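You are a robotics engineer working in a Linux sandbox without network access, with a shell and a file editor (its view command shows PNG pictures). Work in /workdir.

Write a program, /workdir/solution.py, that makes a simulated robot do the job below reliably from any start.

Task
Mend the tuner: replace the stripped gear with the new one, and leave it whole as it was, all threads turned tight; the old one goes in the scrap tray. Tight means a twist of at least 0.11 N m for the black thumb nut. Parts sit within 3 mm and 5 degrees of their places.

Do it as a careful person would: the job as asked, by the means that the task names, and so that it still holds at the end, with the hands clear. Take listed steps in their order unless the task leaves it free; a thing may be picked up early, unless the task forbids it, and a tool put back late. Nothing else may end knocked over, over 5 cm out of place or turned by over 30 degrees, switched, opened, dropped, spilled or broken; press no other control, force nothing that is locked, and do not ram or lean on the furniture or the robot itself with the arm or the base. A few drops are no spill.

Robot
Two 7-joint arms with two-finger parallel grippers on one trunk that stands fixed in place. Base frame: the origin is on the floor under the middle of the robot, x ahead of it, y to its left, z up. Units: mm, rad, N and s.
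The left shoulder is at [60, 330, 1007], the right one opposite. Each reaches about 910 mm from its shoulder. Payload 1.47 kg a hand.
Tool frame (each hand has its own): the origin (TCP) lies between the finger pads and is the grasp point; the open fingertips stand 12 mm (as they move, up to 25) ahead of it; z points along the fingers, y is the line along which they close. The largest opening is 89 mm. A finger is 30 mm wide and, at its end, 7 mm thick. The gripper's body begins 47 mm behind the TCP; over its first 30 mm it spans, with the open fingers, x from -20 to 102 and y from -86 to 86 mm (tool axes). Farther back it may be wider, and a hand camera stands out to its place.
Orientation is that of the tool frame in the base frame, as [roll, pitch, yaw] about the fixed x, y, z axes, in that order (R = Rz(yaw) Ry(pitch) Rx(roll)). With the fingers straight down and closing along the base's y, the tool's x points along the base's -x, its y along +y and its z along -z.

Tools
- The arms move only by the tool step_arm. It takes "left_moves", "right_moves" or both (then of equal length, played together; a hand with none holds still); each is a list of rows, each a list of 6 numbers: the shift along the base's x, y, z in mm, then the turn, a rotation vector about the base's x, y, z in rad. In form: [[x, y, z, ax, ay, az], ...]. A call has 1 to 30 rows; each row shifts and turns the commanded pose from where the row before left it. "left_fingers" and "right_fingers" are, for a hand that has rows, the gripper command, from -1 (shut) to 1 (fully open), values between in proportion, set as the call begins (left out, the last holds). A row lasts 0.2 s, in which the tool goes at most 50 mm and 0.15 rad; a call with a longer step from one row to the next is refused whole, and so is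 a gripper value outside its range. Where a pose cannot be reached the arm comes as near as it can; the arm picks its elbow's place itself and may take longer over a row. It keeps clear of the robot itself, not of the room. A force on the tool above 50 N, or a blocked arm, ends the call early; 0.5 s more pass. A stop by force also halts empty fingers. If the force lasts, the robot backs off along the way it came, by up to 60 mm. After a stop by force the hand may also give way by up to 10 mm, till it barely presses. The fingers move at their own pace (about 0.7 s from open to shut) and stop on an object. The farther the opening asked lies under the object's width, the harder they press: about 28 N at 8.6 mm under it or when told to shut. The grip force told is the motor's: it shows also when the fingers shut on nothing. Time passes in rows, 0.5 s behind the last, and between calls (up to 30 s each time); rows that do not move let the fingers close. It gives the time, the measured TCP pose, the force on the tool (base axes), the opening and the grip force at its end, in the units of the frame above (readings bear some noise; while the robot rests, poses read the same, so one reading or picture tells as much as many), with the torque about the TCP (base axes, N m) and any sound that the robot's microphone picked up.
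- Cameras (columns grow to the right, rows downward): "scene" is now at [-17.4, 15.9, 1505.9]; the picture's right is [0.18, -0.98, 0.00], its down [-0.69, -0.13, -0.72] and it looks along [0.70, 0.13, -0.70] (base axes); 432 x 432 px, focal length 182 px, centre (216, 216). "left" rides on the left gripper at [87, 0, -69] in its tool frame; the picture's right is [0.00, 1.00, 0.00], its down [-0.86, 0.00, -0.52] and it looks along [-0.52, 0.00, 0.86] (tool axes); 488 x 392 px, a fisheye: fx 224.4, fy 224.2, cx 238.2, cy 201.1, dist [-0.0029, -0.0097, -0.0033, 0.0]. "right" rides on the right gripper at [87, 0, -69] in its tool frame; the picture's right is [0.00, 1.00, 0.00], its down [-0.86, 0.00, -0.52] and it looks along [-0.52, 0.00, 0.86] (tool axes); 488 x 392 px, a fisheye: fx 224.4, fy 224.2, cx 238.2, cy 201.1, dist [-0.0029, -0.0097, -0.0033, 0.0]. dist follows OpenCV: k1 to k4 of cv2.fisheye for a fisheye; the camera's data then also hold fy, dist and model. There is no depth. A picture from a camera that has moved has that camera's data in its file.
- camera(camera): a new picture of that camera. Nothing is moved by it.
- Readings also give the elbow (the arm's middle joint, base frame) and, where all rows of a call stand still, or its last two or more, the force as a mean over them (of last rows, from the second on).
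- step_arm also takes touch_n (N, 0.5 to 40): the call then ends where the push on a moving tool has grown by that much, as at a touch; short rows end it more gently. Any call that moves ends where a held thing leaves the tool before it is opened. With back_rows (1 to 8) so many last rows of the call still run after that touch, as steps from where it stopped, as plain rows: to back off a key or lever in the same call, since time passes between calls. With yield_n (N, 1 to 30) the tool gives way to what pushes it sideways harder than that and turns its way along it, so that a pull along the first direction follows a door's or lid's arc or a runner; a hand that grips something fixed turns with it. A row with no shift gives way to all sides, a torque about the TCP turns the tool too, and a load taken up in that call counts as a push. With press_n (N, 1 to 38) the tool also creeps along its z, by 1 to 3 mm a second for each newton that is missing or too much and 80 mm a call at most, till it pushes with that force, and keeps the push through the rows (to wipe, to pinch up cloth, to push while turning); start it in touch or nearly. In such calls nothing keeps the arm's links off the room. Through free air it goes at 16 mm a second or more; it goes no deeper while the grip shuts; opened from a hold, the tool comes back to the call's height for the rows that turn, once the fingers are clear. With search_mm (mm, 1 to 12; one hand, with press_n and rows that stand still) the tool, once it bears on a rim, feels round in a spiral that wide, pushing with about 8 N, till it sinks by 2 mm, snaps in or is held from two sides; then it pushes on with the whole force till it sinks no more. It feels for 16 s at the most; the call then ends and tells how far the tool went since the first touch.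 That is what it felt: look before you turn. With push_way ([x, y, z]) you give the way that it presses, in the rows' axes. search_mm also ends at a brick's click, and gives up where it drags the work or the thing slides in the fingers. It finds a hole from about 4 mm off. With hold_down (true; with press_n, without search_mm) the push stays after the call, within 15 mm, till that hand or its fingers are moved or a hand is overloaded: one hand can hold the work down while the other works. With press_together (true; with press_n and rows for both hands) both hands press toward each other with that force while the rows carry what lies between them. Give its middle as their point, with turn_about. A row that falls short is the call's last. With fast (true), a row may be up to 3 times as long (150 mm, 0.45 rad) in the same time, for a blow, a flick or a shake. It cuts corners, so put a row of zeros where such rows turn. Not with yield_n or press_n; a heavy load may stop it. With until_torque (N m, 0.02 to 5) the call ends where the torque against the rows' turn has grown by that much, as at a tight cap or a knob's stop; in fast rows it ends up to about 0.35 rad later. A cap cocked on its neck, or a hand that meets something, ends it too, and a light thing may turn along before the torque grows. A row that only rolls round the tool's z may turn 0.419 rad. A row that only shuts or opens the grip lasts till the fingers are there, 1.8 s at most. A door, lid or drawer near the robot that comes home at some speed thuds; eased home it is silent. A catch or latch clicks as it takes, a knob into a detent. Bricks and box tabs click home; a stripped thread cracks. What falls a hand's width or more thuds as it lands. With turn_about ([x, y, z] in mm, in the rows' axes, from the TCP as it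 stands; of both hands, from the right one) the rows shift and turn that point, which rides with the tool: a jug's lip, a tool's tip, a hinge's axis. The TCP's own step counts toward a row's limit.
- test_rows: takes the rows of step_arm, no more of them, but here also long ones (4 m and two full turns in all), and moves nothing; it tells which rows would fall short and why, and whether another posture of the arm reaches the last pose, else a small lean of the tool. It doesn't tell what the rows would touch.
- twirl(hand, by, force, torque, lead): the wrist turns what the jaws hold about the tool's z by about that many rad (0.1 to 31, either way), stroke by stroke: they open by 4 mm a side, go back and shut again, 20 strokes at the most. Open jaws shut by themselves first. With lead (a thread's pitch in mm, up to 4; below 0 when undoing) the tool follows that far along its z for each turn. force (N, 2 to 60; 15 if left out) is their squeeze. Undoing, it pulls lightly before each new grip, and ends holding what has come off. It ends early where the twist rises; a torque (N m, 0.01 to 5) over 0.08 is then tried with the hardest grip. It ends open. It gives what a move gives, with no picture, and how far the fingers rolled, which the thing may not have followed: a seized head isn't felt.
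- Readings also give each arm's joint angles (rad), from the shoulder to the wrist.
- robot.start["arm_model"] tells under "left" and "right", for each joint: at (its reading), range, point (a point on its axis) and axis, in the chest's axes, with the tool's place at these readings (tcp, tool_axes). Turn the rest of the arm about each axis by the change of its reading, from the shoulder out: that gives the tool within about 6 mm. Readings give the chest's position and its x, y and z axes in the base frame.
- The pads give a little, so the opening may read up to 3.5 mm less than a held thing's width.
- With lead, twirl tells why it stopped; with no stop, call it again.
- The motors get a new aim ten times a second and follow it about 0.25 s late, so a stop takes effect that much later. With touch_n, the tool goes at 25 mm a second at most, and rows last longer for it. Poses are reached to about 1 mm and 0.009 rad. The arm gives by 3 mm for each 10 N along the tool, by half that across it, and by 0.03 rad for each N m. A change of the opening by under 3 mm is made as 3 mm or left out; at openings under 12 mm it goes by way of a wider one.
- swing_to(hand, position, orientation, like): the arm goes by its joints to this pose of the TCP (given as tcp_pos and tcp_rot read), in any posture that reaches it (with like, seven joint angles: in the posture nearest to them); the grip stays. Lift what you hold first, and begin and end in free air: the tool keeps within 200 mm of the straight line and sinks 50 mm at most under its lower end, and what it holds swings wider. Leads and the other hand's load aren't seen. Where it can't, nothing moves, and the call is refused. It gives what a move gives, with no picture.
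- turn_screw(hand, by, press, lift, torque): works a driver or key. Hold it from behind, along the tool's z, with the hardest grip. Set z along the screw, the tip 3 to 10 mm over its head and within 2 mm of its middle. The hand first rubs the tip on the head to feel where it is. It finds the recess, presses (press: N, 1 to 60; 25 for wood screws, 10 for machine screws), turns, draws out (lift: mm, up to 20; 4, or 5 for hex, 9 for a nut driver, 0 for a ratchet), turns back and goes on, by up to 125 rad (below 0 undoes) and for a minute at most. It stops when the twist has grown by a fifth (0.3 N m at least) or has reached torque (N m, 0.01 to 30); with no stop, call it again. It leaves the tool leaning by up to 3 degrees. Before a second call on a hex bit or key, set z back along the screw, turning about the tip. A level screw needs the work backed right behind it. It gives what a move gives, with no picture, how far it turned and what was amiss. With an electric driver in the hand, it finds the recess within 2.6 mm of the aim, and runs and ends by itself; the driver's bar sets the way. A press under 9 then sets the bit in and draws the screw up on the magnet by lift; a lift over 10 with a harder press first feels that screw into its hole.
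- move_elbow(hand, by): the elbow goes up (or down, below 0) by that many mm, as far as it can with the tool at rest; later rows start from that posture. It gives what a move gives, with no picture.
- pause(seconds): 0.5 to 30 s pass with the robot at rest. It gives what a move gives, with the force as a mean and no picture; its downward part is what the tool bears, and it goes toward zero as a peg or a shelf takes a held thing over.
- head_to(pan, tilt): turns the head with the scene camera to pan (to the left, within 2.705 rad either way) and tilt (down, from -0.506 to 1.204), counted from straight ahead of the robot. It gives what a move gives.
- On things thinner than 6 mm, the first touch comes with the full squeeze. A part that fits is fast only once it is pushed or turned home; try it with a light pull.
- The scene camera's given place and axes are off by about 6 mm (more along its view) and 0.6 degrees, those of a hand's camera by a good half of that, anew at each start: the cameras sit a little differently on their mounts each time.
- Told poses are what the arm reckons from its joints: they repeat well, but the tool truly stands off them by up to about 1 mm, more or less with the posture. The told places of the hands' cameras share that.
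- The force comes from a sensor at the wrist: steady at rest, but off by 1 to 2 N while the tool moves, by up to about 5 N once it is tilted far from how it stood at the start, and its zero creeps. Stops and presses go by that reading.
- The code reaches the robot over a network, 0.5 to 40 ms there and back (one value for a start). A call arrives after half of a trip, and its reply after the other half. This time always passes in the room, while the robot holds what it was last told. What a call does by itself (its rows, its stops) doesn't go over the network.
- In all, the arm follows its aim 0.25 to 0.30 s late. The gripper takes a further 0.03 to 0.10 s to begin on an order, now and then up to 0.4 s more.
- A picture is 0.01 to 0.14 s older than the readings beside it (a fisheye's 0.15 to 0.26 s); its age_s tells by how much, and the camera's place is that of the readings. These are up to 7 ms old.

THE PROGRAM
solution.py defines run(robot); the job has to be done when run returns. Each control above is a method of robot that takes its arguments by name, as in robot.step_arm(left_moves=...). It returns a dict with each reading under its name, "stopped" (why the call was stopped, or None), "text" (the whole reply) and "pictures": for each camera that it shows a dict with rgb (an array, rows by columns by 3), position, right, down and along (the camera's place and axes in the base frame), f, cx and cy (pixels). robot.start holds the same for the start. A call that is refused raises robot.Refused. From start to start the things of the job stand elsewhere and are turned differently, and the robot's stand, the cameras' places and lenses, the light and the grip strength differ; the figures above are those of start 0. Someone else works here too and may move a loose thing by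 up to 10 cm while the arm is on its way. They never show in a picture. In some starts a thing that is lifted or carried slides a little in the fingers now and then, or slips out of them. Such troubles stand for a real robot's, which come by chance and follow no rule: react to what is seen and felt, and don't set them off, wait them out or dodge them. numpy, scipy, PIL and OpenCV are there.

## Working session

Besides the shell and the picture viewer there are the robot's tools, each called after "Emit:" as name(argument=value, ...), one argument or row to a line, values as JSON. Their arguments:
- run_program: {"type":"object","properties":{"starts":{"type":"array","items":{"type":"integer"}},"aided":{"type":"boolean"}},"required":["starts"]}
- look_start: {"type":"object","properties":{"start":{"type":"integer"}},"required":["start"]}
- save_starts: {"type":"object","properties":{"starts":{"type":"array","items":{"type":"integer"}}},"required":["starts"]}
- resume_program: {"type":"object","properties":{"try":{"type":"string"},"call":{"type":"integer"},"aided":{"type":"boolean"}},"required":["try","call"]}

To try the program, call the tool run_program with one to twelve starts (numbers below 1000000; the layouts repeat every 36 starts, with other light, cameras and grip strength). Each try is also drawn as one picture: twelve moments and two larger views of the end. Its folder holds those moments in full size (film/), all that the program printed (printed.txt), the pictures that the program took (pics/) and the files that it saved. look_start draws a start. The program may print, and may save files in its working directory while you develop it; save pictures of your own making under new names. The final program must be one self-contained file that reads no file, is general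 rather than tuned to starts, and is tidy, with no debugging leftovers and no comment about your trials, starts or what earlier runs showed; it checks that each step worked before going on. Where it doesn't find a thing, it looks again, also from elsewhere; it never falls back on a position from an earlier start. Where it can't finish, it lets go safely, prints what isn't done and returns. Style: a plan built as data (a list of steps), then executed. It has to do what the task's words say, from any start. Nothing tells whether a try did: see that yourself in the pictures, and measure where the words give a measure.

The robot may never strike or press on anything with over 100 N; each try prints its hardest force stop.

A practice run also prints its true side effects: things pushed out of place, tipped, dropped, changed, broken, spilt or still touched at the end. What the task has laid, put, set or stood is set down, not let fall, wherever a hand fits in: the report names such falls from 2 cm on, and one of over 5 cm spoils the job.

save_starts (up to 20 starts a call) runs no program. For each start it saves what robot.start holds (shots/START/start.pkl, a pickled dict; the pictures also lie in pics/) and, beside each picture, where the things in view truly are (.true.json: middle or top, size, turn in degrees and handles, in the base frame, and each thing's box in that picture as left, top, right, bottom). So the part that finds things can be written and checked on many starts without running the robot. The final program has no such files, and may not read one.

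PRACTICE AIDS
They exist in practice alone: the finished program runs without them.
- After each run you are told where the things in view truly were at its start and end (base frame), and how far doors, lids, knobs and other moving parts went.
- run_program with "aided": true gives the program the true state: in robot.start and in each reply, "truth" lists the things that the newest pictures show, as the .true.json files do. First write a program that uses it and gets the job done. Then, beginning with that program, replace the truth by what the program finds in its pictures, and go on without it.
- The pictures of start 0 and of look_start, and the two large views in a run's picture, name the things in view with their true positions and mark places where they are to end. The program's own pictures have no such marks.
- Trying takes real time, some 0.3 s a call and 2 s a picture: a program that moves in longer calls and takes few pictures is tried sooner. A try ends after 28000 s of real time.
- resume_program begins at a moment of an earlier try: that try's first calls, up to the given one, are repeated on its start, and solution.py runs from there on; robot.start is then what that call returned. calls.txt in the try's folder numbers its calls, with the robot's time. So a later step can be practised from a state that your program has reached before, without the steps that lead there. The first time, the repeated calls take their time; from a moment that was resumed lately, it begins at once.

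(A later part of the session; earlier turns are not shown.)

```bash
cd /workdir && sed -n 1,420p p2_job.py
```

```text
# ---------------------------------------------------------------- an arm

class Hand:
    """One arm. It keeps track of the commanded pose, since rows count from that one."""

    def __init__(self, robot, name):
        self.robot, self.name = robot, name
        self.side = 1 if name == "left" else -1
        self.shoulder = np.array([60.0, 330.0 * self.side, 1007.0])
        self.home = HOME * [1, self.side, 1]
        self.mount = np.zeros(7)
        self.reply = robot.start
        self.adopt_measured_pose()

    def reading(self, key):
        return np.array(self.reply[f"{self.name}_{key}"])

    @property
    def position(self):
        return self.reading("tcp_pos")

    @property
    def turn(self):
        return Rot.from_euler("xyz", self.reading("tcp_rot"))

    @property
    def opening(self):
        return float(self.reading("opening"))

    def measured_angles(self):
        yaw, lean, _ = (self.turn * attitude(0).inv()).as_euler("ZYX")
        rough = self.bearing(self.position) + self.side * (PI + self.reading("joint angles")[6])
        return rough + wrap(yaw - rough), lean

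    def adopt_measured_pose(self):
        self.aim, self.aim_turn = self.position, self.turn
        self.yaw, self.lean = self.measured_angles()

    def bearing(self, point):
        return np.arctan2(*(point - self.shoulder)[1::-1])

    def yaw_range(self, point):
        return sorted(self.bearing(point) + self.side * roll for roll in WRIST_ROLL)

    def yaws_like(self, yaw, period, point):
        low, high = self.yaw_range(point)
        return list(np.arange(low + (yaw - low) % period, high, period))

    def facing_back(self, point):
        """The yaw at which the camera is on the far side of the fingers."""
        return self.bearing(point) + self.side * PI

    def reaches(self, point, yaw=0.0, lean=0.0):
        return np.linalg.norm(point - WRIST_BEHIND * attitude(yaw, lean).apply(UP) - self.shoulder) < WRIST_REACH

    def lean_to_reach(self, point, yaw):
        """The least lean at which the hand gets to the point, or None."""
        leans = np.arange(17 if abs(yaw - self.facing_back(point)) < 0.8 else 1) * 0.05
        return next((lean for lean in leans if self.reaches(point, yaw, lean)), None)

    def pulled_in(self, point):
        """The nearest point toward the shoulder that the upright hand gets to."""
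        steps = (point - back * heading(self.bearing(point)) for back in range(0, 600, 5))
        return next(filter(self.reaches, steps))

    def step(self, rows, opening=None, **options):
        """Plays the rows; tells whether they ran to their end."""
        options[f"{self.name}_moves"] = np.array(rows, float).tolist()
        if opening is not None:
            options[f"{self.name}_fingers"] = 2 * opening / WIDE - 1
        self.reply = self.robot.step_arm(**options)
        stopped = self.reply["stopped"]
        if stopped or "press_n" in options:
            self.adopt_measured_pose()
        require("left the tool" not in (stopped or ""), "the part slipped out of the fingers")
        return not stopped

    def move(self, point, yaw=None, lean=0.0, opening=None, stride=40.0, **options):
        """A straight move, stride mm a row at most; tells whether it ran to its end."""
        yaw = self.yaw if yaw is None else yaw
        shift, turn = point - self.aim, self.aim_turn
        count = int(max(np.linalg.norm(shift) / stride, (abs(yaw - self.yaw) + abs(lean - self.lean)) / 0.13)) + 1
        rows = []
        for share in np.arange(1, count + 1) / count:
            before, turn = turn, attitude(self.yaw + share * (yaw - self.yaw), self.lean + share * (lean - self.lean))
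            rows.append(np.r_[shift / count, (turn * before.inv()).as_rotvec()])
        rows += [np.zeros(6)] * 2
        if not all(self.step(rows[k:k + 30], opening, **options) for k in range(0, len(rows), 30)):
            return False
        if np.linalg.norm(self.position - point) > 4:
            self.adopt_measured_pose()
            return False
        self.aim = (point + self.position) / 2
        self.aim_turn = Rot.from_rotvec((self.turn * turn.inv()).as_rotvec() / 2) * turn
        self.yaw, self.lean = yaw, lean
        return True

    def go(self, point, yaw=None, lean=0.0, opening=None, stride=40.0):
        require(self.move(point, yaw, lean, opening, stride), "the hand did not get where it was sent")

    def lower(self, z, stride, touch):
        """Goes down to z or until it touches something; tells whether it did."""
        return not self.move(level(self.aim, z), self.yaw, self.lean, stride=stride, touch_n=touch)

    def roll(self, by, rise=0.0, rate=0.4, **options):
        """Rolls the upright hand by rate rad a row at most; tells whether it ran to its end."""
        count = int(abs(by) / rate) + 1
        for first in range(0, count, 30):
            rows = min(30, count - first)
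            if not self.step([[0, 0, rise / count, 0, 0, by / count]] * rows, **options):
                return False
            self.aim = self.aim + rise * rows / count * UP
            self.aim_turn = posed(by * rows / count) * self.aim_turn
            self.yaw += by * rows / count
        return True

    def raise_elbow(self):
        """Swings to its home in a posture from which all joints have room."""
        turn = attitude(self.facing_back(self.home)).as_euler("xyz")
        with contextlib.suppress(self.robot.Refused):
            self.reply = self.robot.swing_to(hand=self.name, position=self.home.tolist(), orientation=turn.tolist(), like=ELBOW_UP)
        self.adopt_measured_pose()

    def set_opening(self, opening):
        self.step([np.zeros(6)], opening)

    def holds(self, part):
        return part.width - 4.5 < self.opening < part.width + 1.5 and self.reading("grasp_force") > 8

    def look(self):
        return View(self.robot.camera(camera=self.name)["pictures"][self.name], self.mount, self.opening)


def tips_under(lean):
    """How far the lowest corner of the fingertips lies under the TCP."""
    return FINGER_AHEAD * np.cos(lean) + FINGER_WIDTH / 2 * abs(np.sin(lean))


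def viewpoint(point, yaw, aside):
    return point + STAND_OFF * heading(yaw) + aside * heading(yaw + PI / 2)


def room_under_hand(along, across, opening):
    """How high a thing may stand over the fingertips at these places under the hand."""
    past_pads = abs(across) - opening / 2
    fingers = np.interp(past_pads, [FINGER_THICKNESS + 3, 20, 50], [0, 35, 70])
    body = np.where((along > -125) & (along < 50) & (abs(across) < 75), 70, 1000)
    return np.where((abs(along) < FINGER_WIDTH / 2 + 3) & (past_pads > -5) & (past_pads < 50), fingers, body)


# ---------------------------------------------------------------- the job

@dataclass
class Grip:
    """A part in the fingers: its middle in the tool frame, and its tilt and twist against the upright hand."""
    part: Part
    offset: np.ndarray
    tilt: float = 0.0
    twist: float = 0.0
    true: bool = False      # held as it must be to go onto the stud


class Job:
    def __init__(self, robot):
        self.robot = robot
        self.hands = [Hand(robot, "left"), Hand(robot, "right")]
        self.hand = None
        self.searches = 0
        self.stud = None        # its foot, at the bench's height
        self.worm_yaw = None
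        self.tray = None        # middle and yaw
        self.drill = np.zeros((0, 3))   # points of the bench under the drill
        self.bare = np.zeros((0, 3))    # and points of bare bench, 10 mm apart
        self.survey = []
        self.last_seen = {}
        self.grip = None
        self.failed_grips = []  # place and yaw
        self.undone = 0.0       # the nut's turn from its seat
        self.unloaded = np.zeros(2)     # what the wrist reads as upward force and as twist when it bears nothing

    @property
    def bench(self):
        return self.stud[2]

    @property
    def work_yaw(self):
        """The yaw at which the fingers close along the worm, with the camera away from it if the wrist allows."""
        return min(self.hand.yaws_like(self.worm_yaw, PI, self.stud), key=lambda yaw: abs(wrap(yaw - self.worm_yaw)))

    @property
    def gear_shift(self):
        """Where along the tool's x a gear is held so that the fingers clear the worm."""
        return -4.5 * np.sign(np.cos(self.work_yaw - self.worm_yaw))

    # ---- moving about and looking

    def carry_height(self, lean=0.0):
        return self.bench + CARRY + 20 * abs(lean)

    def rise(self):
        hand = self.hand
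        if hand.aim[2] < self.carry_height(hand.lean) - 2:
            hand.go(level(hand.aim, self.carry_height(hand.lean)), hand.yaw, hand.lean, stride=15)

    def travel(self, point, yaw, lean=0.0, opening=None):
        """Up, and across to a place over the point."""
        self.rise()
        self.hand.go(level(point, max(point[2], self.carry_height(lean))), yaw, lean, opening)

    def go_home(self):
        hand = self.hand
        self.rise()
        hand.move(hand.pulled_in(level(hand.aim, self.bench + 160)))
        hand.move(hand.home, hand.facing_back(hand.home))

    def straighten_arm(self):
        """Some ways leave the arm twisted, with a joint near its end."""
        if (abs(self.hand.reading("joint angles")[[0, 2, 4]]) > [1.3, 1.8, 1.6]).any():
            self.go_home()
            self.hand.raise_elbow()

    def hits_drill(self, place, yaw):
        along, across = along_across(self.drill, place, yaw)
        return ((along > -120) & (along < 45) & (abs(across) < np.interp(along, [-90, -40], [55, 95]))).any()

    def viewing_yaw(self, point):
        """A yaw at which the hand has room to look at the point and sees much bench, which keeps the exposure right."""
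        hand = self.hand

        def cost(yaw):
            places = [viewpoint(level(point, self.bench + CARRY), yaw, aside) for aside in (-40, 40)]
            bench = (apart(self.bare, point + 100 * heading(yaw)) < 120).sum() / 450
            return sum(5 * self.hits_drill(place, yaw) + apart(place, hand.pulled_in(place)) / 40 for place in places) \
                - bench + 0.08 * abs(yaw - hand.yaw) + 0.08 * abs(yaw - hand.facing_back(point))

        return min(np.linspace(*hand.yaw_range(point), 23)[1:-1], key=cost)

    def look_down_at(self, point, yaw, height=CARRY, aside=0.0):
        hand = self.hand
        place = viewpoint(level(point, self.bench + height), yaw, aside)
        while self.hits_drill(place, yaw):
            place += 5 * heading(np.arctan2(*(place - self.drill.mean(0))[1::-1]))
        lean = hand.lean_to_reach(place + 20 * UP, yaw)
        if lean is None or lean > 0.5:
            place, lean = hand.pulled_in(place), 0.0
        self.rise()
        hand.move(level(place, max(place[2], self.carry_height(lean))), yaw, lean, None if self.grip else WIDE)
        require(not hand.reply["stopped"], "the hand met something on its way")
        return hand.look()

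    def look_from_two_sides(self, point):
        yaw = self.viewing_yaw(point)
        side = np.sign((self.hand.aim - point) @ heading(yaw + PI / 2)) or 1
        return [self.look_down_at(point, yaw, CARRY, aside) for aside in (40 * side, -40 * side)]

    def looks_around(self, point):
        """Pictures from ever farther off, for a thing that is not where it was."""
        for centre in (point, self.stud):
            for swing in (0.0, 2.1, -2.1):
                yield self.look_down_at(centre, self.hand.facing_back(centre) + swing, 190)
        for turn in np.arange(4) * PI / 2:
            centre = self.stud + 130 * heading(self.worm_yaw + turn)
            yield self.look_down_at(centre, self.hand.facing_back(centre), 150)

    def heights(self, points, views):
        """How high things stand over the bench at a grid of points; what is unknown counts as a low block."""
        heights = np.where(np.any([view.bare(points) for view in views], axis=0), 0.0, 30.0)
        if self.tray:
            inset = tray_inset(points, self.tray)
            heights = np.where((inset > 0) & (heights > 0), np.where(inset > 7, TRAY_FLOOR, TRAY_RIM), heights)
        tuner = tuner_heights(*along_across(points, self.stud, self.worm_yaw))
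        heights = np.where(tuner > 0, tuner, heights)
        if len(self.drill):
            heights[spatial.KDTree(self.drill).query(points, distance_upper_bound=20)[0] < 20] = 200
        return heights

    def free_spot(self, room, lane=0.0):
        """A spot of bare bench near the tuner, the room round it, and a yaw along which a lane beside it is as free.

        The lane is for a leaning hand. It runs aslant of the arm, which keeps the wrist bent.
        """
        hand = self.hand
        points = lattice(self.stud, 240, 2.0)
        taken = ndimage.binary_opening(self.heights(points, self.survey) > 0, iterations=2)
        for part, place in self.last_seen.items():
            if not (self.grip and self.grip.part is part):
                taken |= apart(points, place) < part.width / 2 + 5
        clear = ndimage.distance_transform_edt(np.pad(~taken, 1))[1:-1, 1:-1] * 2.0
        spots = []
        for yaw in hand.facing_back(self.stud) + np.array([-1.3, -0.9, 0.9, 1.3]):
            free = np.min([ndimage.shift(clear, -heading(yaw)[:2] * far / 2, order=1) for far in np.linspace(0, lane, 4)], axis=0)
            worth = 10 * np.minimum(free, room) * (apart(points, hand.shoulder) < 650) - apart(points, self.stud)
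            best = np.unravel_index(np.argmax(worth), worth.shape)
            spots.append((worth[best], points[best], free[best], yaw))
        _, spot, free, yaw = max(spots, key=lambda found: found[0])
        require(free > 25, "there is no free spot on the bench")
        return spot, free, yaw

    def measure_tuner(self):
        """Looks straight down at the plate, which has some play in its block."""
        self.travel(self.stud + (CAMERA_OUT - 7) * heading(self.work_yaw), self.work_yaw)
        view = self.hand.look()
        stud, yaw, fit = match_plate(view, self.stud, self.worm_yaw)
        require(fit > 0.22, "the tuner does not sit in its block as it did")
        self.stud, self.worm_yaw = stud, yaw
        return view

    def find_tray(self):
        last = level(self.tray[0] if self.tray else self.stud, self.bench)
        yaw = self.hand.facing_back(last)
        for view in itertools.chain([self.look_down_at(last + 30 * heading(yaw), yaw, 110)], self.looks_around(last)):
            tray = find_tray([view], last)
            if tray:
                self.tray = tray
                return
        raise Trouble("the scrap tray is nowhere to be seen")

    def find(self, part):
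        """The part's pose, and the two views that show it."""
        last = level(self.last_seen.get(part, self.stud), self.bench + part.height / 2)
        places, tried, farther = [last], [], self.looks_around(last)
        while len(tried) < 10:
            places = [place for place in places if all(apart(place, other) > 25 for other in tried)]
            if places:
                tried.append(places.pop(0))
                views = self.look_from_two_sides(tried[-1])
                pose = self.pose_near(part, tried[-1], views)
                if pose:
                    self.last_seen[part] = pose.middle
                    return pose, views
            else:
                views = list(itertools.islice(farther, 1))
                if not views:
                    break
            places += [place for view in views for place in part_guesses(view, part, last)[:3] if self.may_lie_at(place)]
        raise Trouble(f"the {part.name} is nowhere to be seen")

    def may_lie_at(self, place):
        return apart(place, self.hand.shoulder) < 880 and (apart(self.drill, place) > 10).all()

    def pose_near(self, part, place, views):
        poses = []
        for ordered in (views, views[::-1]):
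            guesses = [guess for guess in part_guesses(ordered[0], part, place, 150) if apart(guess, place) < 50]
            poses += [find_part(ordered, part, guess) for guess in guesses[:3]
                      if all(apart(guess, pose.middle) > 5 for pose in poses)]
        poses = [pose for pose in poses if pose.fit > 0.45 and not self.is_something_else(part, pose)]
        return max(poses, key=lambda pose: pose.fit, default=None)

    def is_something_else(self, part, pose):
        """Whether what was taken for the part is the black worm, hangs in the air, or lay there all along."""
        if apart(pose.middle, self.stud) < 90:
            return part is NUT and np.linalg.norm(pose.middle - self.stud - 20 * heading(self.worm_yaw) - 45 * UP) < 7
        place = level(pose.middle, self.bench + part.height / 2)
        old = any(apart(spot, place) < 12 for view in self.survey for spot in part_guesses(view, part, place, 110))
        return pose.middle[2] > self.bench + 40 or (old and (pose.tilt or part is not NEW_GEAR))

    # ---- picking up and setting down

    def choose_grip(self, part, pose, views):
        """Yaw, lean and shift along the tool's x of the grip that best clears all else, and if it is a true one."""
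        hand = self.hand
        points = lattice(level(pose.middle, self.bench), 140, 2.0)
        over_tips = self.heights(points, views) + self.bench - pose.middle[2] + part.under(pose.tilt) - TIP_GAP
        over_tips[apart(points, pose.middle) < part.width / 2 + 3] = 0
        true_shift = self.gear_shift if part.toothed else 0.0
        grips = []
        for yaw in hand.yaws_like(pose.yaw, PI if pose.tilt else 2 * PI / TEETH, pose.middle):
            lean = hand.lean_to_reach(level(pose.middle, self.carry_height(0.3)), yaw)
            if lean is None:
                continue
            for shift in [-9.0] if lean else [true_shift, 9.0, -9.0]:
                square = not part.toothed or abs(wrap(yaw - pose.yaw, PI / 2)) < 0.01
                true = square and shift == true_shift and not lean and not pose.tilt
                room = room_under_hand(*along_across(points, pose.middle + shift * heading(yaw), yaw), part.width + 14)
                clash = np.sqrt(np.clip(over_tips - room, 0, 10).sum() / 20)
                failures = sum(apart(place, pose.middle) < 5 and abs(wrap(yaw - other, PI)) < 0.4 for place, other in self.failed_grips)
                cost = clash + 3 * (not true) + 4 * failures + 10 * lean + 0.2 * abs(yaw - self.work_yaw)
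                grips.append((cost, yaw, lean, shift, true))
        require(grips, f"the {part.name} is out of reach")
        return min(grips)[1:]

    def take(self, part, pose, yaw, lean, shift, true, look=True):
        hand = self.hand
        turn = attitude(yaw, lean)
        low_corner = min(turn.apply([side * FINGER_WIDTH / 2 - shift, 0, 0])[2] for side in (-1, 1))
        depth = min((part.under(pose.tilt) + low_corner - TIP_GAP * np.cos(lean) ** 2) / np.cos(lean), 8)
        offset = np.array([shift, 0, FINGER_AHEAD - depth])
        place = pose.middle - turn.apply(offset)
        self.travel(place, yaw, lean, part.width + 14)
        hand.go(place + (part.under(pose.tilt) + 18) * UP, yaw, lean)
        if look and not pose.tilt:
            again = fit_flat([hand.look()], part, pose.middle)
            require(again.fit > 0.35 and apart(again.middle, pose.middle) < 4, f"the {part.name} has moved")
            place = again.middle - turn.apply(offset)
        hand.move(place, yaw, lean, stride=5, touch_n=4)
        down = hand.position[2] < place[2] + 2.5
        if down:
            hand.set_opening(SHUT)
        if not hand.holds(part):
            self.failed_grips.append((pose.middle, yaw))
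            raise Trouble(f"the fingers missed the {part.name}" if down else "the fingers met something on their way down")
        self.grip = Grip(part, offset, pose.tilt * np.cos(pose.yaw - yaw) - lean, 0.0, true)
        if true:
            self.grip.offset, self.grip.twist = self.seen_in_hand(hand.look(), hand.turn.inv().apply(pose.middle - hand.position)[2])
        self.rise()

    def seen_in_hand(self, view, depth):
        """Offset and twist of the part in the upright hand, if its middle is depth ahead of the TCP."""
        hand, grip = self.hand, self.grip
        require(hand.holds(grip.part), f"the {grip.part.name} is no longer in the fingers")
        pose = fit_flat([view], grip.part, hand.position + hand.turn.apply(level(grip.offset, depth)))
        twist = wrap(pose.yaw - hand.measured_angles()[0], 2 * PI / TEETH) * grip.part.toothed
        return hand.turn.inv().apply(pose.middle - hand.position), twist

    def resting_place(self, spot, yaw, lean):
        """Where the TCP is when the held part, or a fingertip, rests on a surface at spot."""
        middle = attitude(yaw, lean).apply(self.grip.offset)
```

```bash
cd /workdir && sed -n 420,867p p2_job.py
```

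```text
        middle = attitude(yaw, lean).apply(self.grip.offset)
        return spot - level(middle, min(middle[2] - self.grip.part.under(self.grip.tilt + lean), -tips_under(lean)))

    def set_down(self, spot, yaw, lean):
        hand, part = self.hand, self.grip.part
        place = self.resting_place(spot, yaw, lean)
        self.travel(place, yaw, lean)
        hand.go(place + 32 * UP, yaw, lean, stride=15)
        touched = hand.lower(place[2] + 8, 5, 4) or hand.lower(place[2] - 7, 1, 2)
        require(hand.holds(part), f"the {part.name} is no longer in the fingers")
        require(touched and hand.position[2] < place[2] + 7, "the place for the part is not as it looked")
        self.release()
        self.rise()

    def release(self):
        hand = self.hand
        if self.grip:
            self.last_seen[self.grip.part] = hand.position + hand.turn.apply(self.grip.offset)
        self.grip = None
        hand.set_opening(min(hand.opening + 12, WIDE))

    def lay_on_bench(self):
        """Sets the held part down on a free spot, leaning the hand if that is needed for it to fall flat."""
        tilt = wrap(self.grip.tilt + 0.3, PI) - 0.3
        if abs(tilt) < 0.7:
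            return self.set_down(self.free_spot(38)[0], self.hand.yaw, 0.0)
        spot, _, yaw = self.free_spot(50, 80)
        self.set_down(spot, yaw, 0.8 if tilt < 0 else -0.5)

    def turn_over(self):
        """Stands the held part on its edge and tips it on over, each time from a grip by the fingers' corner."""
        part = self.grip.part
        spot, _, yaw = self.free_spot(50, 100)
        self.set_down(spot, yaw, 0.0)
        for on_edge, lean, shift, new_lean in ((False, 1.05, -12.0, -0.35), (True, 0.9, -9.0, 0.0)):
            pose, _ = self.find(part)
            if apart(pose.middle, spot) > 30 or (abs(pose.tilt) > 1) != on_edge:
                return
            self.take(part, pose, yaw + on_edge * wrap(pose.yaw - yaw, PI), lean, shift, False)
            self.set_down(spot, yaw, new_lean)

    def pick_up(self, part):
        pose, views = self.find(part)
        self.take(part, pose, *self.choose_grip(part, pose, views))

    def fetch(self, part):
        """Ends with the part in a true grip; one that lies badly or far off is first laid on a free spot."""
        for _ in range(4):
            if self.grip:
                self.lay_on_bench()
            self.pick_up(part)
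            if self.grip.true:
                return
        raise Trouble(f"found no good grip on the {part.name}")

    # ---- work at the stud

    def feel_top(self, opening=11.0, doubt=4.0):
        """The height of what sits round the stud; the fingertips pass the stud itself unless they are shut."""
        hand = self.hand
        place = self.stud + self.gear_shift * heading(self.work_yaw) + FINGER_AHEAD * UP
        self.travel(place + (NUT_CATCH + NUT.height + doubt) * UP, self.work_yaw, opening=opening)
        hand.lower(place[2] + GEAR_SEAT + 3, 1.2, 3)
        top = hand.position[2] - place[2]
        self.rise()
        return top

    def lower_onto_stud(self, lowest, touch):
        """Lowers the held part over the stud; gives its bottom's height at a touch, or None."""
        hand, grip = self.hand, self.grip
        for _ in range(3):
            yaw = self.work_yaw - grip.twist
            self.travel(self.stud - attitude(yaw).apply(grip.offset), yaw)
            offset, twist = self.seen_in_hand(hand.look(), grip.offset[2])
            slid = apart(offset, grip.offset) > 1.2
            share = 1.0 if slid else 0.5
            grip.offset, grip.twist = grip.offset + share * (offset - grip.offset), grip.twist + share * (twist - grip.twist)
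            if not slid:
                break
        yaw = self.work_yaw - grip.twist
        seat = self.stud - attitude(yaw).apply(grip.offset) + grip.part.height / 2 * UP
        touched = not hand.move(seat + (STUD_TOP + 1) * UP, yaw, stride=1.5, touch_n=touch)
        touched = touched or hand.lower(seat[2] + lowest, 0.7, touch)
        require(hand.holds(grip.part), f"the {grip.part.name} is no longer in the fingers")
        return self.held_bottom() if touched else None

    def held_bottom(self):
        return (self.hand.position + self.hand.turn.apply(self.grip.offset))[2] - self.grip.part.height / 2 - self.bench

    def feel_for_hole(self, press, search):
        self.hand.step([np.zeros(6)] * 10, press_n=press, search_mm=search)
        return self.held_bottom()

    def grip_nut(self, yaw):
        """A new grip on the nut on its stud."""
        hand = self.hand
        hand.roll(yaw - hand.yaw)
        place = self.stud + (NUT_SEAT + 1.5 + FINGER_AHEAD + LEAD * np.clip(self.undone, 0, THREAD)) * UP
        require(hand.move(place, yaw, stride=4, touch_n=6), "the fingers met something beside the nut")
        self.unloaded += 0.5 * (np.array([hand.reading("ft_force")[2], hand.reading("moment")[2]]) - self.unloaded)
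        hand.set_opening(SHUT)
        require(hand.holds(NUT), "the fingers missed the nut on the stud")

    def regrip_nut(self, yaw):
        self.hand.set_opening(NUT.width + 9)
        self.grip_nut(yaw)

    def turn_nut(self, amount, rate, **options):
        """Turns the gripped nut along its thread, undoing if amount is above 0; tells whether nothing stopped it."""
        hand = self.hand
        way = int(np.sign(amount))
        first, last = hand.yaw_range(self.stud)[::way]
        while way * amount > 0.005:
            if way * (last - hand.yaw) < min(0.1, way * amount):
                self.regrip_nut(first)
            by = way * min(way * amount, way * (last - hand.yaw))
            before = hand.yaw
            free = hand.roll(by, LEAD * by, rate, **options)
            self.undone += hand.yaw - before
            amount -= by
            if not free:
                return False
        return True

    def twist_after(self, turn):
        self.turn_nut(turn, 0.2)
        return abs(self.hand.reading("moment")[2] - self.unloaded[1])

    def break_nut_loose(self):
        """While the nut is tight the fingers slip over its flats, and each flat gives it a push."""
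        undone = self.undone
        for _ in range(30):
            self.turn_nut(2 * FLAT, 0.4)
            self.undone = undone
            if np.mean([self.twist_after(FLAT / 4) for _ in range(4)]) < 0.04:
                return
        raise Trouble("the nut is too tight for the fingers")

    def nut_lifts_free(self):
        """Lifts a little, and feels whether the tuner hangs on."""
        hand = self.hand
        start = hand.aim
        hand.go(start + 4 * UP, stride=1.5)
        hand.step([np.zeros(6)] * 5)
        if hand.reading("ft_force")[2] - self.unloaded[0] > -TUNER_WEIGHT / 2:
            return True
        hand.go(start, stride=1)
        return False

    def wind_up(self):
        """Turns on in small steps while the twist grows; tells whether the nut got tight."""
        twists = []
        while len(twists) < 45 and (len(twists) < 6 or max(twists) > 0.06):
            twists.append(self.twist_after(-0.025))
            if twists[-1] >= TIGHT:
                return True
        return len(twists) == 45 and np.sort(twists)[-3:].mean() >= TIGHT_ENOUGH

    # ---- the steps

    def find_tuner(self):
        shift = np.array([25.0, -35.0, -15.0]) * self.searches
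        if self.searches:
            self.robot.head_to(pan=self.robot.start["head pan, tilt"][0] + 0.3 * (-1) ** self.searches, tilt=0.8)
        self.searches += 1
        for hand in self.hands:
            place = np.array([330.0, 210.0, 1170.0]) + shift
            hand.go(place * [1, hand.side, 1], hand.side * 0.05, -0.4, WIDE)
        views = [hand.look() for hand in self.hands] + [View(self.robot.camera(camera="scene")["pictures"]["scene"])]
        ahead = np.array([550.0, 0.0, 0.0])
        ahead[2] = find_bench_height(views, ahead, np.arange(700, 980, 5.0))
        tray = find_tray(views, ahead)
        others = ([tray[0]] if tray else []) + [place for view in views[:2] for place in part_guesses(view, NEW_GEAR, ahead)[:1]]
        for guess in tuner_guesses(views, ahead)[:3]:
            near = [place for place in others if apart(place, guess) < 270]
            worker, idle = sorted(self.hands, key=lambda hand: max([apart(guess, hand.shoulder) + 60]
                                                                   + [apart(place, hand.shoulder) for place in near]))
            if apart(guess, worker.shoulder) < 720 and self.inspect(guess, worker, idle):
                return
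        raise Trouble("the tuner is nowhere to be seen")

    def inspect(self, guess, worker, idle):
        """Whether a closer look shows the tuner at guess."""
        rest = np.array([290.0, 380.0 * idle.side, 1150.0])
        idle.go(rest, idle.bearing(rest) + idle.side * WRIST_ROLL[0])
        if worker is not self.hand:
            worker.raise_elbow()
        self.hand, self.stud = worker, guess
        yaw = worker.facing_back(guess)
        self.survey = [self.look_down_at(guess + 30 * heading(yaw), yaw, 210, aside) for aside in (40, -40)]
        bench = find_bench_height(self.survey, guess, guess[2] + np.arange(-90, 91, 3.0))
        fits = [match_tuner(view, level(guess, bench)) for view in self.survey]
        self.stud, self.worm_yaw, fit = max(fits, key=lambda found: found[2])
        return fit > 0.6 and apart(fits[0][0], fits[1][0]) < 12

    def survey_bench(self):
        hand = self.hand
        for roll, height in ((4.7, 170), (1.6, 170), (0.6, 115)):
            self.travel(hand.pulled_in(self.stud + height * UP), hand.bearing(self.stud) + hand.side * roll, opening=WIDE)
            self.survey.append(hand.look())
        hand.mount = calibrate(self.survey, self.stud, hand.mount, (24, 4))
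        self.stud, self.worm_yaw, _ = max((match_tuner(view, self.stud) for view in self.survey[:2]), key=lambda found: found[2])
        self.shift_bench(-self.survey[0].told.apply(hand.mount[:3])[2])
        self.tray = find_tray(self.survey, self.stud)
        self.drill = drill_base(self.survey, self.stud)
        points = lattice(self.stud, 400, 10)
        self.bare = points[np.any([view.bare(points) for view in self.survey], axis=0)]
        gears = [place for view in self.survey for place in part_guesses(view, NEW_GEAR, self.stud + 5 * UP)[:2]]
        if gears:
            self.last_seen[NEW_GEAR] = max(gears, key=lambda place: (apart(np.array(gears), place) < 10).sum())

    def shift_bench(self, rise):
        """The pictures cannot tell a higher bench from a lower camera: this moves both."""
        self.stud = self.stud + rise * UP
        self.hand.mount[:3] += self.survey[0].told.inv().apply(rise * UP)
        for view in self.survey:
            view.set_mount(self.hand.mount)

    def feel_height(self):
        self.shift_bench(self.feel_top(SHUT, 16) - NUT_SEAT - NUT.height)
        require(abs(self.feel_top(SHUT) - NUT_SEAT - NUT.height) < 1, "the fingertips did not meet the top of the nut")

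    def calibrate_closely(self):
        hand = self.hand
        spot, room, _ = self.free_spot(66)
        height = 28 if room > 62 else 55
        low, high = hand.yaw_range(spot)
        self.travel(spot, low, opening=WIDE)
        views = [hand.look()]
        require(hand.move(spot + height * UP, stride=10, touch_n=4), "the free spot was not free")
        for yaw in np.linspace(low, high, 4):
            hand.roll(yaw - hand.yaw)
            hand.go(spot + height * UP, yaw)
            views.append(hand.look())
        self.rise()
        hand.mount = calibrate(self.survey + views, (self.stud + spot) / 2, hand.mount, (4, 3))
        self.survey += views[:1]

    def unscrew_nut(self):
        hand = self.hand
        if self.grip:
            return
        self.measure_tuner()
        if self.undone >= THREAD and self.feel_top() < NUT_CATCH:
            return
        low, high = hand.yaw_range(self.stud)
        self.travel(self.stud, self.work_yaw, opening=NUT.width + 12)
        self.grip_nut(self.work_yaw)
        self.break_nut_loose()
        require(self.turn_nut(max(THREAD + 1.5 - (high - low) - self.undone, 0.01), 0.4), "the nut jams")
        for _ in range(8):
            self.regrip_nut(low)
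            require(self.turn_nut(high - low, 0.4), "the nut jams")
            depth = hand.position[2] - self.bench - NUT_CATCH - NUT.height / 2
            self.last_seen[NUT] = self.stud
            if self.nut_lifts_free():
                self.grip = Grip(NUT, np.array([0, 0, depth]))
                return
        raise Trouble("the nut does not come off")

    def lies_aside(self, pose):
        return pose.middle[2] < self.bench + 7 and apart(pose.middle, self.stud) > 45

    def park_nut(self):
        if not self.grip:
            pose, views = self.find(NUT)
            if self.lies_aside(pose):
                return
            self.take(NUT, pose, *self.choose_grip(NUT, pose, views))
        self.lay_on_bench()

    def check_nut_parked(self):
        require(self.lies_aside(self.find(NUT)[0]), "the nut does not lie on the bench")

    def take_old_gear(self):
        if self.grip:
            return
        self.find_tray()
        self.measure_tuner()
        if OLD_GEAR in self.last_seen:
            top = self.feel_top()
            if top < GEAR_SEAT + 6:
                return self.pick_up(OLD_GEAR)
        else:
            top = GEAR_SEAT + OLD_GEAR.height
        self.take_from_stud(OLD_GEAR, top)

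    def take_from_stud(self, gear, top):
        pose = Pose(self.stud + (top - gear.height / 2) * UP, self.worm_yaw, 0.0, 1.0)
        self.last_seen[gear] = pose.middle
        self.take(gear, pose, self.work_yaw, 0.0, self.gear_shift, False, look=False)

    def scrap_old_gear(self):
        hand = self.hand
        for _ in range(3):
            spot = level(self.tray[0], self.bench + TRAY_FLOOR)
            yaw = hand.facing_back(spot)
            lean = hand.lean_to_reach(level(spot, self.carry_height(0.3)), yaw)
            require(lean is not None, "the scrap tray is out of reach")
            self.travel(self.resting_place(spot, yaw, lean), yaw, lean)
            if tray_is_at(hand.look(), self.tray):
                return self.set_down(spot, yaw, lean)
            self.find_tray()
        raise Trouble("the scrap tray is not where it seems to be")

    def check_old_gear_scrapped(self):
        pose, views = self.find(OLD_GEAR)
        self.tray = find_tray(views, self.tray[0]) or self.tray
        require(tray_inset(pose.middle, self.tray) > 12 and pose.middle[2] < self.bench + TRAY_RIM,
                "the stripped gear is not in the tray")

    def take_new_gear(self):
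        if not self.grip:
            self.measure_tuner()
            if apart(self.last_seen.get(NEW_GEAR, np.zeros(3)), self.stud) < 15:
                top = self.feel_top()
                if top > GEAR_SEAT + 6:
                    self.take_from_stud(NEW_GEAR, top)
        self.fetch(NEW_GEAR)

    def check_hub_is_up(self):
        hand = self.hand
        view = hand.look()
        offset, _ = self.seen_in_hand(view, self.grip.offset[2])
        if hub_contrast(view, hand.position + hand.turn.apply(offset)) < 0.03:
            self.turn_over()
            raise Trouble("the new gear lay upside down, so it was turned over")

    def fit_new_gear(self):
        hand = self.hand
        bottom = self.lower_onto_stud(GEAR_SEAT - 2, 3)
        for twist in (0.0, 0.06, -0.12):
            if bottom is None or bottom < GEAR_SEAT + 1.5:
                break
            if twist:
                hand.go(hand.aim + 2 * UP, hand.yaw + twist)
            bottom = self.feel_for_hole(6, 3)
        self.release()

    def check_new_gear_seated(self):
        self.measure_tuner()
        require(abs(self.feel_top() - GEAR_SEAT - NEW_GEAR.height) < 1.5, "the new gear is not on its seat")

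    def start_nut(self):
        if not self.grip and apart(self.last_seen[NUT], self.stud) < 15:
            self.measure_tuner()
            top = self.feel_top()
            if top > NUT_CATCH:
                self.undone = (top - NUT_SEAT - NUT.height) / LEAD
                self.travel(self.stud, self.work_yaw, opening=NUT.width + 12)
                return self.grip_nut(self.work_yaw)
        self.fetch(NUT)
        bottom = self.lower_onto_stud(NUT_SEAT + 2, 2)
        if bottom is None:
            self.turn_over()
            raise Trouble("the nut's thread did not catch, so it was turned over")
        if bottom > NUT_CATCH + 1.2:
            self.feel_for_hole(4, 2.5)
        self.last_seen[NUT], self.grip, self.undone = self.stud, None, THREAD

    def tighten_nut(self):
        self.turn_nut(min(3.5 - self.undone, -0.01), 0.4)
        while self.undone > -10:
            if not self.turn_nut(-10.1 - self.undone, 0.05, until_torque=0.05) and self.wind_up():
                return self.release()
        self.release()
        self.undone = THREAD
        self.unscrew_nut()
        raise Trouble("the nut turned without getting tight")

    def check_tuner_whole(self):
        self.measure_tuner()
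        require(abs(self.feel_top() - NUT_SEAT - NUT.height) < 1.5, "the nut is not down on the gear")

    def clear_hands(self):
        self.go_home()
        self.hand.go(self.hand.home, opening=WIDE)

    # ---- when a step goes wrong

    def recover(self):
        """Gets the hand clear; it keeps hold only of a loose part."""
        if self.hand:
            self.hand.adopt_measured_pose()
            if not (self.grip and self.hand.holds(self.grip.part)):
                self.release()
            self.rise()
            self.straighten_arm()

    def give_up(self):
        if self.grip:
            self.lay_on_bench()
        if self.hand:
            self.clear_hands()


# ---------------------------------------------------------------- the plan

@dataclass(frozen=True)
class Step:
    what: str
    actions: tuple          # each raises Trouble unless it worked
    tries: int


PLAN = [
    Step("find the tuner", (Job.find_tuner,), 4),
    Step("survey the bench", (Job.survey_bench,), 2),
    Step("feel the tuner's height", (Job.feel_height,), 2),
    Step("calibrate the hand's camera", (Job.calibrate_closely,), 2),
    Step("take the thumb nut off and lay it aside",
         (Job.unscrew_nut, Job.park_nut, Job.check_nut_parked), 8),
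    Step("put the stripped gear in the scrap tray",
         (Job.straighten_arm, Job.take_old_gear, Job.scrap_old_gear, Job.check_old_gear_scrapped), 12),
    Step("seat the new gear",
         (Job.straighten_arm, Job.take_new_gear, Job.check_hub_is_up, Job.fit_new_gear, Job.check_new_gear_seated), 20),
    Step("screw the thumb nut on tight",
         (Job.straighten_arm, Job.start_nut, Job.tighten_nut, Job.check_tuner_whole), 20),
    Step("take the hands away", (Job.clear_hands,), 2),
]


def attempt(job, what, actions):
    try:
        for action in actions:
            action(job)
    except Exception as trouble:
        print(f"{what}: {trouble}")
        return False
    return True


def carry_out(job, step):
    for _ in range(step.tries):
        if attempt(job, step.what, step.actions):
            return True
        attempt(job, "get the hand clear", (Job.recover,))
    return False


def run(robot):
    job = Job(robot)
    for number, step in enumerate(PLAN):
        if not carry_out(job, step):
            attempt(job, "let go", (Job.give_up,))
            print("Not done: " + "; ".join(left.what for left in PLAN[number:]))
            return
    print("The tuner is mended.")
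```

```bash
cd /workdir && sed -n 1,110p p1_vision.py; cat p3_dev.py; cat x2.py; cat dig.py
```

```text
"""Mends the tuner: thumb nut off, stripped gear into the scrap tray, new gear on, nut on and tight.

Lengths are in mm and angles in rad, in the base frame. One hand does the work, guided by its own camera.
"""
import contextlib
import itertools
from dataclasses import dataclass

import cv2
import numpy as np
from scipy import ndimage, optimize, spatial
from scipy.spatial.transform import Rotation as Rot

PI = np.pi
UP = np.array([0.0, 0.0, 1.0])

# Heights of the tuner in its block, and of the tray, over the bench.
PLATE_TOP, GEAR_SEAT, NUT_SEAT, NUT_CATCH, STUD_TOP = 37.0, 40.0, 50.0, 55.0, 57.0
TRAY_FLOOR, TRAY_RIM = 4.0, 22.0
TRAY_SIZE = np.array([90.0, 120.0])
TEETH, TOOTH_DEPTH, HOLE = 20, 2.0, 8.2
HUB_HEIGHT, HUB_RADIUS = 2.0, 9.2
HOLE_TO_TEETH = 0.035       # from the middle of a tooth gap to the normal of the square hole's side
LEAD = 0.8 / (2 * PI)       # the nut's travel per rad
THREAD = 6 * 2 * PI         # the nut's turn from first catch to seat
TIGHT, TIGHT_ENOUGH = 0.16, 0.125   # N m: the aim, and what will do where the fingers slip first
FLAT = 2 * PI / 12          # the nut's turn from one of its flats to the next
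TUNER_WEIGHT = 1.4

# The gripper and the arm.
FINGER_AHEAD = 24.0
FINGER_WIDTH, FINGER_THICKNESS = 30.0, 7.0
WIDE, SHUT = 89.0, 0.0
CAMERA_OUT = 87.0
WRIST_BEHIND, WRIST_REACH = 247.0, 712.0
WRIST_ROLL = (0.55, 5.75)   # the hand's yaw, counted from the line from its shoulder
HOME = np.array([360.0, 200.0, 1140.0])     # of the left hand; the right one's is opposite
ELBOW_UP = [0.0, -0.5, 0.2, 2.0, 0.0, 1.6, 0.0]     # joint angles at home
TIP_GAP = 1.5               # left between the fingertips and what lies under them
STAND_OFF = 65.0            # from a thing that is looked at to the TCP
CARRY = 90.0                # TCP height over the bench at which a held part clears the stud


class Trouble(Exception):
    """A step did not go as it should."""


def require(condition, trouble):
    if not condition:
        raise Trouble(trouble)


# ---------------------------------------------------------------- geometry

def heading(yaw):
    return np.array([np.cos(yaw), np.sin(yaw), 0.0])


def level(point, z):
    return np.array([point[0], point[1], z], float)


def apart(a, b):
    """Level distance."""
    return np.linalg.norm((np.asarray(a) - b)[..., :2], axis=-1)


def wrap(angle, period=2 * PI):
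    return (angle + period / 2) % period - period / 2


def along_across(points, origin, yaw):
    return (points - origin) @ heading(yaw), (points - origin) @ heading(yaw + PI / 2)


def posed(yaw, lean=0.0):
    """A turn by lean about the y axis and then by yaw about the vertical."""
    return Rot.from_euler("ZY", [yaw, lean])


def attitude(yaw, lean=0.0):
    """The tool pointing down, its camera behind the yaw's heading; lean swings the fingers to that side."""
    return posed(yaw, lean + PI)


def lattice(centre, half, pitch):
    """A level square of points; the first index runs along x."""
    steps = np.arange(-round(half / pitch), round(half / pitch) + 1) * pitch
    return centre + steps[:, None, None] * heading(0) + steps[None, :, None] * heading(PI / 2)


def ramp(values, low, high):
    return np.clip((values - low) / (high - low), 0, 1)


def blur(image, sigma):
    return cv2.GaussianBlur(np.asarray(image, np.float32), (0, 0), sigma)


def ring_mean(values, inner, outer, pitch):
    off = apart(lattice(np.zeros(3), outer, pitch), np.zeros(3))
    kernel = ((off >= inner) & (off <= outer)).astype(np.float32)
    return cv2.filter2D(np.asarray(values, np.float32), -1, kernel / kernel.sum(), borderType=cv2.BORDER_CONSTANT)


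def peak(values):
    """Index of the greatest value, to a fraction of a step."""
    index = np.array(np.unravel_index(np.argmax(values), values.shape))
    fine = index.astype(float)
    for axis, step in enumerate(np.eye(values.ndim, dtype=int)):


# ================= development hooks =================
import pickle as _pk, sys as _sys, time as _time, traceback as _tb
np.set_printoptions(suppress=True, precision=2, linewidth=200)
_LOG = []; _N = [0]; _TR = {}; _JOB = [None]; _T = [0.0]
def _log(*a):
    with open("log.txt", "a") as f: print(f"{_T[0]:6.1f}", *a, file=f)
def _fmt(x):
    if isinstance(x, (float, np.floating)): return f"{x:.2f}"
    if isinstance(x, np.ndarray): return str(x) if x.size < 12 else f"<{x.shape}>"
    if isinstance(x, (list, tuple)): return "(" + ", ".join(_fmt(y) for y in x[:5]) + ")"
    if isinstance(x, Part): return x.name
    if isinstance(x, Pose): return f"Pose[{x.middle} yaw {np.degrees(x.yaw):.1f} tilt {x.tilt:.2f} fit {x.fit:.2f}]"
    if isinstance(x, View): return f"v{getattr(x, 'n', '?')}"
    if isinstance(x, (Job, Hand)) or callable(x): return ""
    return str(x)
def _trace(owner, name, args=True):
    f = owner[name] if isinstance(owner, dict) else getattr(owner, name)
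    def g(*a, **k):
        r = f(*a, **k)
        _log(name, *([_fmt(x) for x in a] if args else []), "->", _fmt(r * [1, 1, 1, 100, 100, 100, 100] if name == "calibrate" else r))
        return r
    if isinstance(owner, dict): owner[name] = g
    else: setattr(owner, name, g)
for _n in ("find_bench_height", "tuner_guesses", "find_tray", "calibrate", "match_tuner", "match_plate"): _trace(globals(), _n, False)
for _n in ("find_part", "part_guesses", "fit_flat"): _trace(globals(), _n)
_trace(globals(), "tray_is_at", False)
_ta = Job.twist_after
def _ta2(s, t):
    r = _ta(s, t); _log(f"twist {t:.2f} undone {s.undone:.2f} -> {r:.3f}"); return r
Job.twist_after = _ta2
_gn = Job.grip_nut
def _gn2(s, y):
    _gn(s, y); _log(f"#{s.robot.calls} grip_nut undone {s.undone:.1f} tcp {s.hand.position} open {s.hand.opening} grasp {s.hand.reading('grasp_force')} F {s.hand.reading('ft_force')} unloaded {s.unloaded}")
Job.grip_nut = _gn2
_nl = Job.nut_lifts_free
def _nl2(s):
    r = _nl(s); _log("lift F", s.hand.reading("ft_force"), s.unloaded, s.hand.position, r); return r
Job.nut_lifts_free = _nl2
for _n in ("free_spot", "choose_grip", "seen_in_hand", "lower_onto_stud", "feel_for_hole", "nut_lifts_free", "shift_bench", "wind_up", "break_nut_loose", "feel_top"): _trace(Job, _n)
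_SHORT = {"black thumb nut": "nut", "stripped gear": "old", "new gear": "new", "scrap tray inside": "tray", "open gear tuner": "tuner"}
class _Robot:
    def __init__(s, r): s._r = r; s.start = r.start; s.Refused = r.Refused; s.calls = 0
    def __getattr__(s, k):
        def call(**a):
            r = getattr(s._r, k)(**a); s.calls += 1; _T[0] = r.get("clock", _T[0]); s.last = r
            if r.get("stopped"): _log(f"#{s.calls} STOP", r["stopped"][:110], *[(r[h + "_tcp_pos"], r[h + "_ft_force"], r[h + "_moment"]) for h in ("left", "right") if h + "_moves" in a])
            for l in r["text"].split("\n") if k != "camera" else []:
                if l and not l.startswith(("left", "right", "chest", "head", "clock", "stopped")): _log(f"#{s.calls} TEXT", l[:200])
            return r
        return call
_look = Hand.look
def _look2(s):
    v = _look(s); _N[0] += 1; v.n = _N[0]; tr = {_SHORT[t["name"]]: t for t in s.robot.last.get("truth") or [] if t["name"] in _SHORT}; _TR.update(tr)
    who = "/".join(_sys._getframe(k).f_code.co_name for k in (2, 1))
    _pk.dump(dict(pic=v.picture, mount=s.mount.copy(), opening=s.opening, pos=s.position, rot=s.reading("tcp_rot"), known=dict(_TR), who=who, stud=_JOB[0].stud, yaw=_JOB[0].worm_yaw), open(f"v{v.n:03d}.pkl", "wb"))
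    g = _JOB[0].grip; ex = ""
    if g and (t := tr.get({"thumb nut": "nut", "stripped gear": "old", "new gear": "new"}[g.part.name])):
        ex = f"HELD {s.turn.inv().apply(np.array(t['centre']) - s.position)} tilt {t['tilt']} twist {np.degrees(wrap(np.radians(t['yaw']) - s.measured_angles()[0], PI / 2)):.1f}"
    now = {k: (t.get("centre", t.get("top")), t["yaw"], t.get("tilt")) for k, t in tr.items()}
    ch = {k: x for k, x in now.items() if _LAST.get(k) != x}; _LAST.update(now)
    _log(f"#{s.robot.calls} v{v.n} {who} tcp {s.position} yaw {s.yaw:.2f} open {s.opening} q {s.reading('joint angles')[[0,2,4]]}", ex, str(ch).replace(".0", "").replace("'", "") if ch else "")
    return v
_LAST = {}
Hand.look = _look2
_attempt = attempt
def attempt(job, what, actions):
    _JOB[0] = job; _log(f"#{job.robot.calls} ==== {what}")
    if job.hand and not job.grip and what.startswith(("take the thumb", "put", "seat", "screw")):
        st = {k: v for k, v in job.__dict__.items() if k not in ("robot", "hands", "hand", "grip", "last_seen", "survey")}
        _pk.dump(dict(st=st, hand=job.hand.name, mount=job.hand.mount, seen={p.name: x for p, x in job.last_seen.items()}, survey=[v.picture for v in job.survey]), open(f"state{job.robot.calls:03d}.pk", "wb"))
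    def wrapped(f):
        def g(j):
            try: f(j)
            except Trouble as t: _log("TROUBLE", t, "@", "/".join(x.name for x in _tb.extract_tb(t.__traceback__)[1:] if x.name not in ("g", "require"))); raise
            except Exception: _log("TROUBLE", _tb.format_exc()); raise
        return g
    return _attempt(job, what, [wrapped(f) for f in actions])
_run = run
def run(robot):
    t = _time.time()
    try: _run(_Robot(robot))
    except Exception: _log(_tb.format_exc()); print(_tb.format_exc()[-600:])
    print(f"t={_T[0]:.0f} real={_time.time() - t:.0f}")

def _restore(robot, path):
    s = _pk.load(open(path, "rb")); job = Job(robot); job.__dict__.update(s["st"]); _JOB[0] = job
    job.hand = job.hands[s["hand"] == "right"]; job.hand.mount = s["mount"]
    job.last_seen = {p: s["seen"][p.name] for p in (NUT, OLD_GEAR, NEW_GEAR) if p.name in s["seen"]}
    job.survey = [View(p, s["mount"]) for p in s["survey"]]
    return job

_mv = Hand.move
def _mv2(s, point, yaw=None, lean=0.0, *a, **k):
    y0 = s.yaw; r = _mv(s, point, yaw, lean, *a, **k)
    if not r and not s.reply["stopped"]:
        _log("SHORT", point, "got", s.position, f"yaw {y0:.2f} ->", _fmt(yaw), f"got {s.yaw:.2f} lean {lean:.2f} got {s.lean:.2f}", s.reading("joint angles"), s.reading("elbow"))
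    return r
Hand.move = _mv2
_hc = hub_contrast
def hub_contrast(v, m):
    r = _hc(v, m); _log(f"HUB {r:.3f} true tilt", _TR.get("new", {}).get("tilt")); return r

def _flip(part, key):
    def f(j):
        j.find(part)
        if _TR[key]["tilt"] > 170: return
        j.fetch(part); j.turn_over(); j.find(part)
        require(_TR[key]["tilt"] > 170, "SABOTAGE not flipped yet")
    return f
PLAN[6:6] = [Step("SABOTAGE gear", (Job.straighten_arm, _flip(NEW_GEAR, "new")), 8), Step("SABOTAGE nut", (Job.straighten_arm, _flip(NUT, "nut")), 8)]
import sys,re
def digest(run, start="==== seat the new", end=None):
    on=False; tw=[]
    for l in open(run+'/log.txt'):
        l=l.rstrip()
        if start in l: on=True
        if not on: continue
        if end and end in l: break
        m=re.search(r'twist (\S+) undone (\S+) -> (\S+)',l)
        if m: tw.append((m.group(2),m.group(3)[1:4])); continue
        if tw: print('   twists from',tw[0][0],' '.join(t[1] for t in tw)); tw=[]
        if any(k in l for k in ('part_guesses','grip_nut','get the hand clear','tray_is_at','nut_lifts_free ','find_tray ->','wind_up','free_spot')): continue
        if 'fit_flat (v' in l and l.split('fit_flat')[1].split(')')[0].count('v')==2: continue
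        if re.search(r'v\d+ ',l) and '_look2' in l and 'HELD' not in l and '{' not in l: continue
        l=re.sub(r'stopped in row \d+ \(\w+ hand\): ','',l); l=re.sub(r'changed by as much as was asked; the commanded pose now[^(]*','',l)
        l=l.replace('/_look2','').replace('Pose[','').replace('tilt 0.00 ',''); l=re.sub(r' +',' ',l); l=re.sub(r'(\.\d)\d',r'\1',l) if 'fit' not in l and 'seen' not in l and 'STOP' not in l and 'match' not in l else l
        if 'fit_flat' in l or 'find_part' in l: l=re.sub(r' \[[^\]]*\] ->',' ->',l)
        print(l[:220])
if __name__=='__main__': digest(*sys.argv[1:])
```

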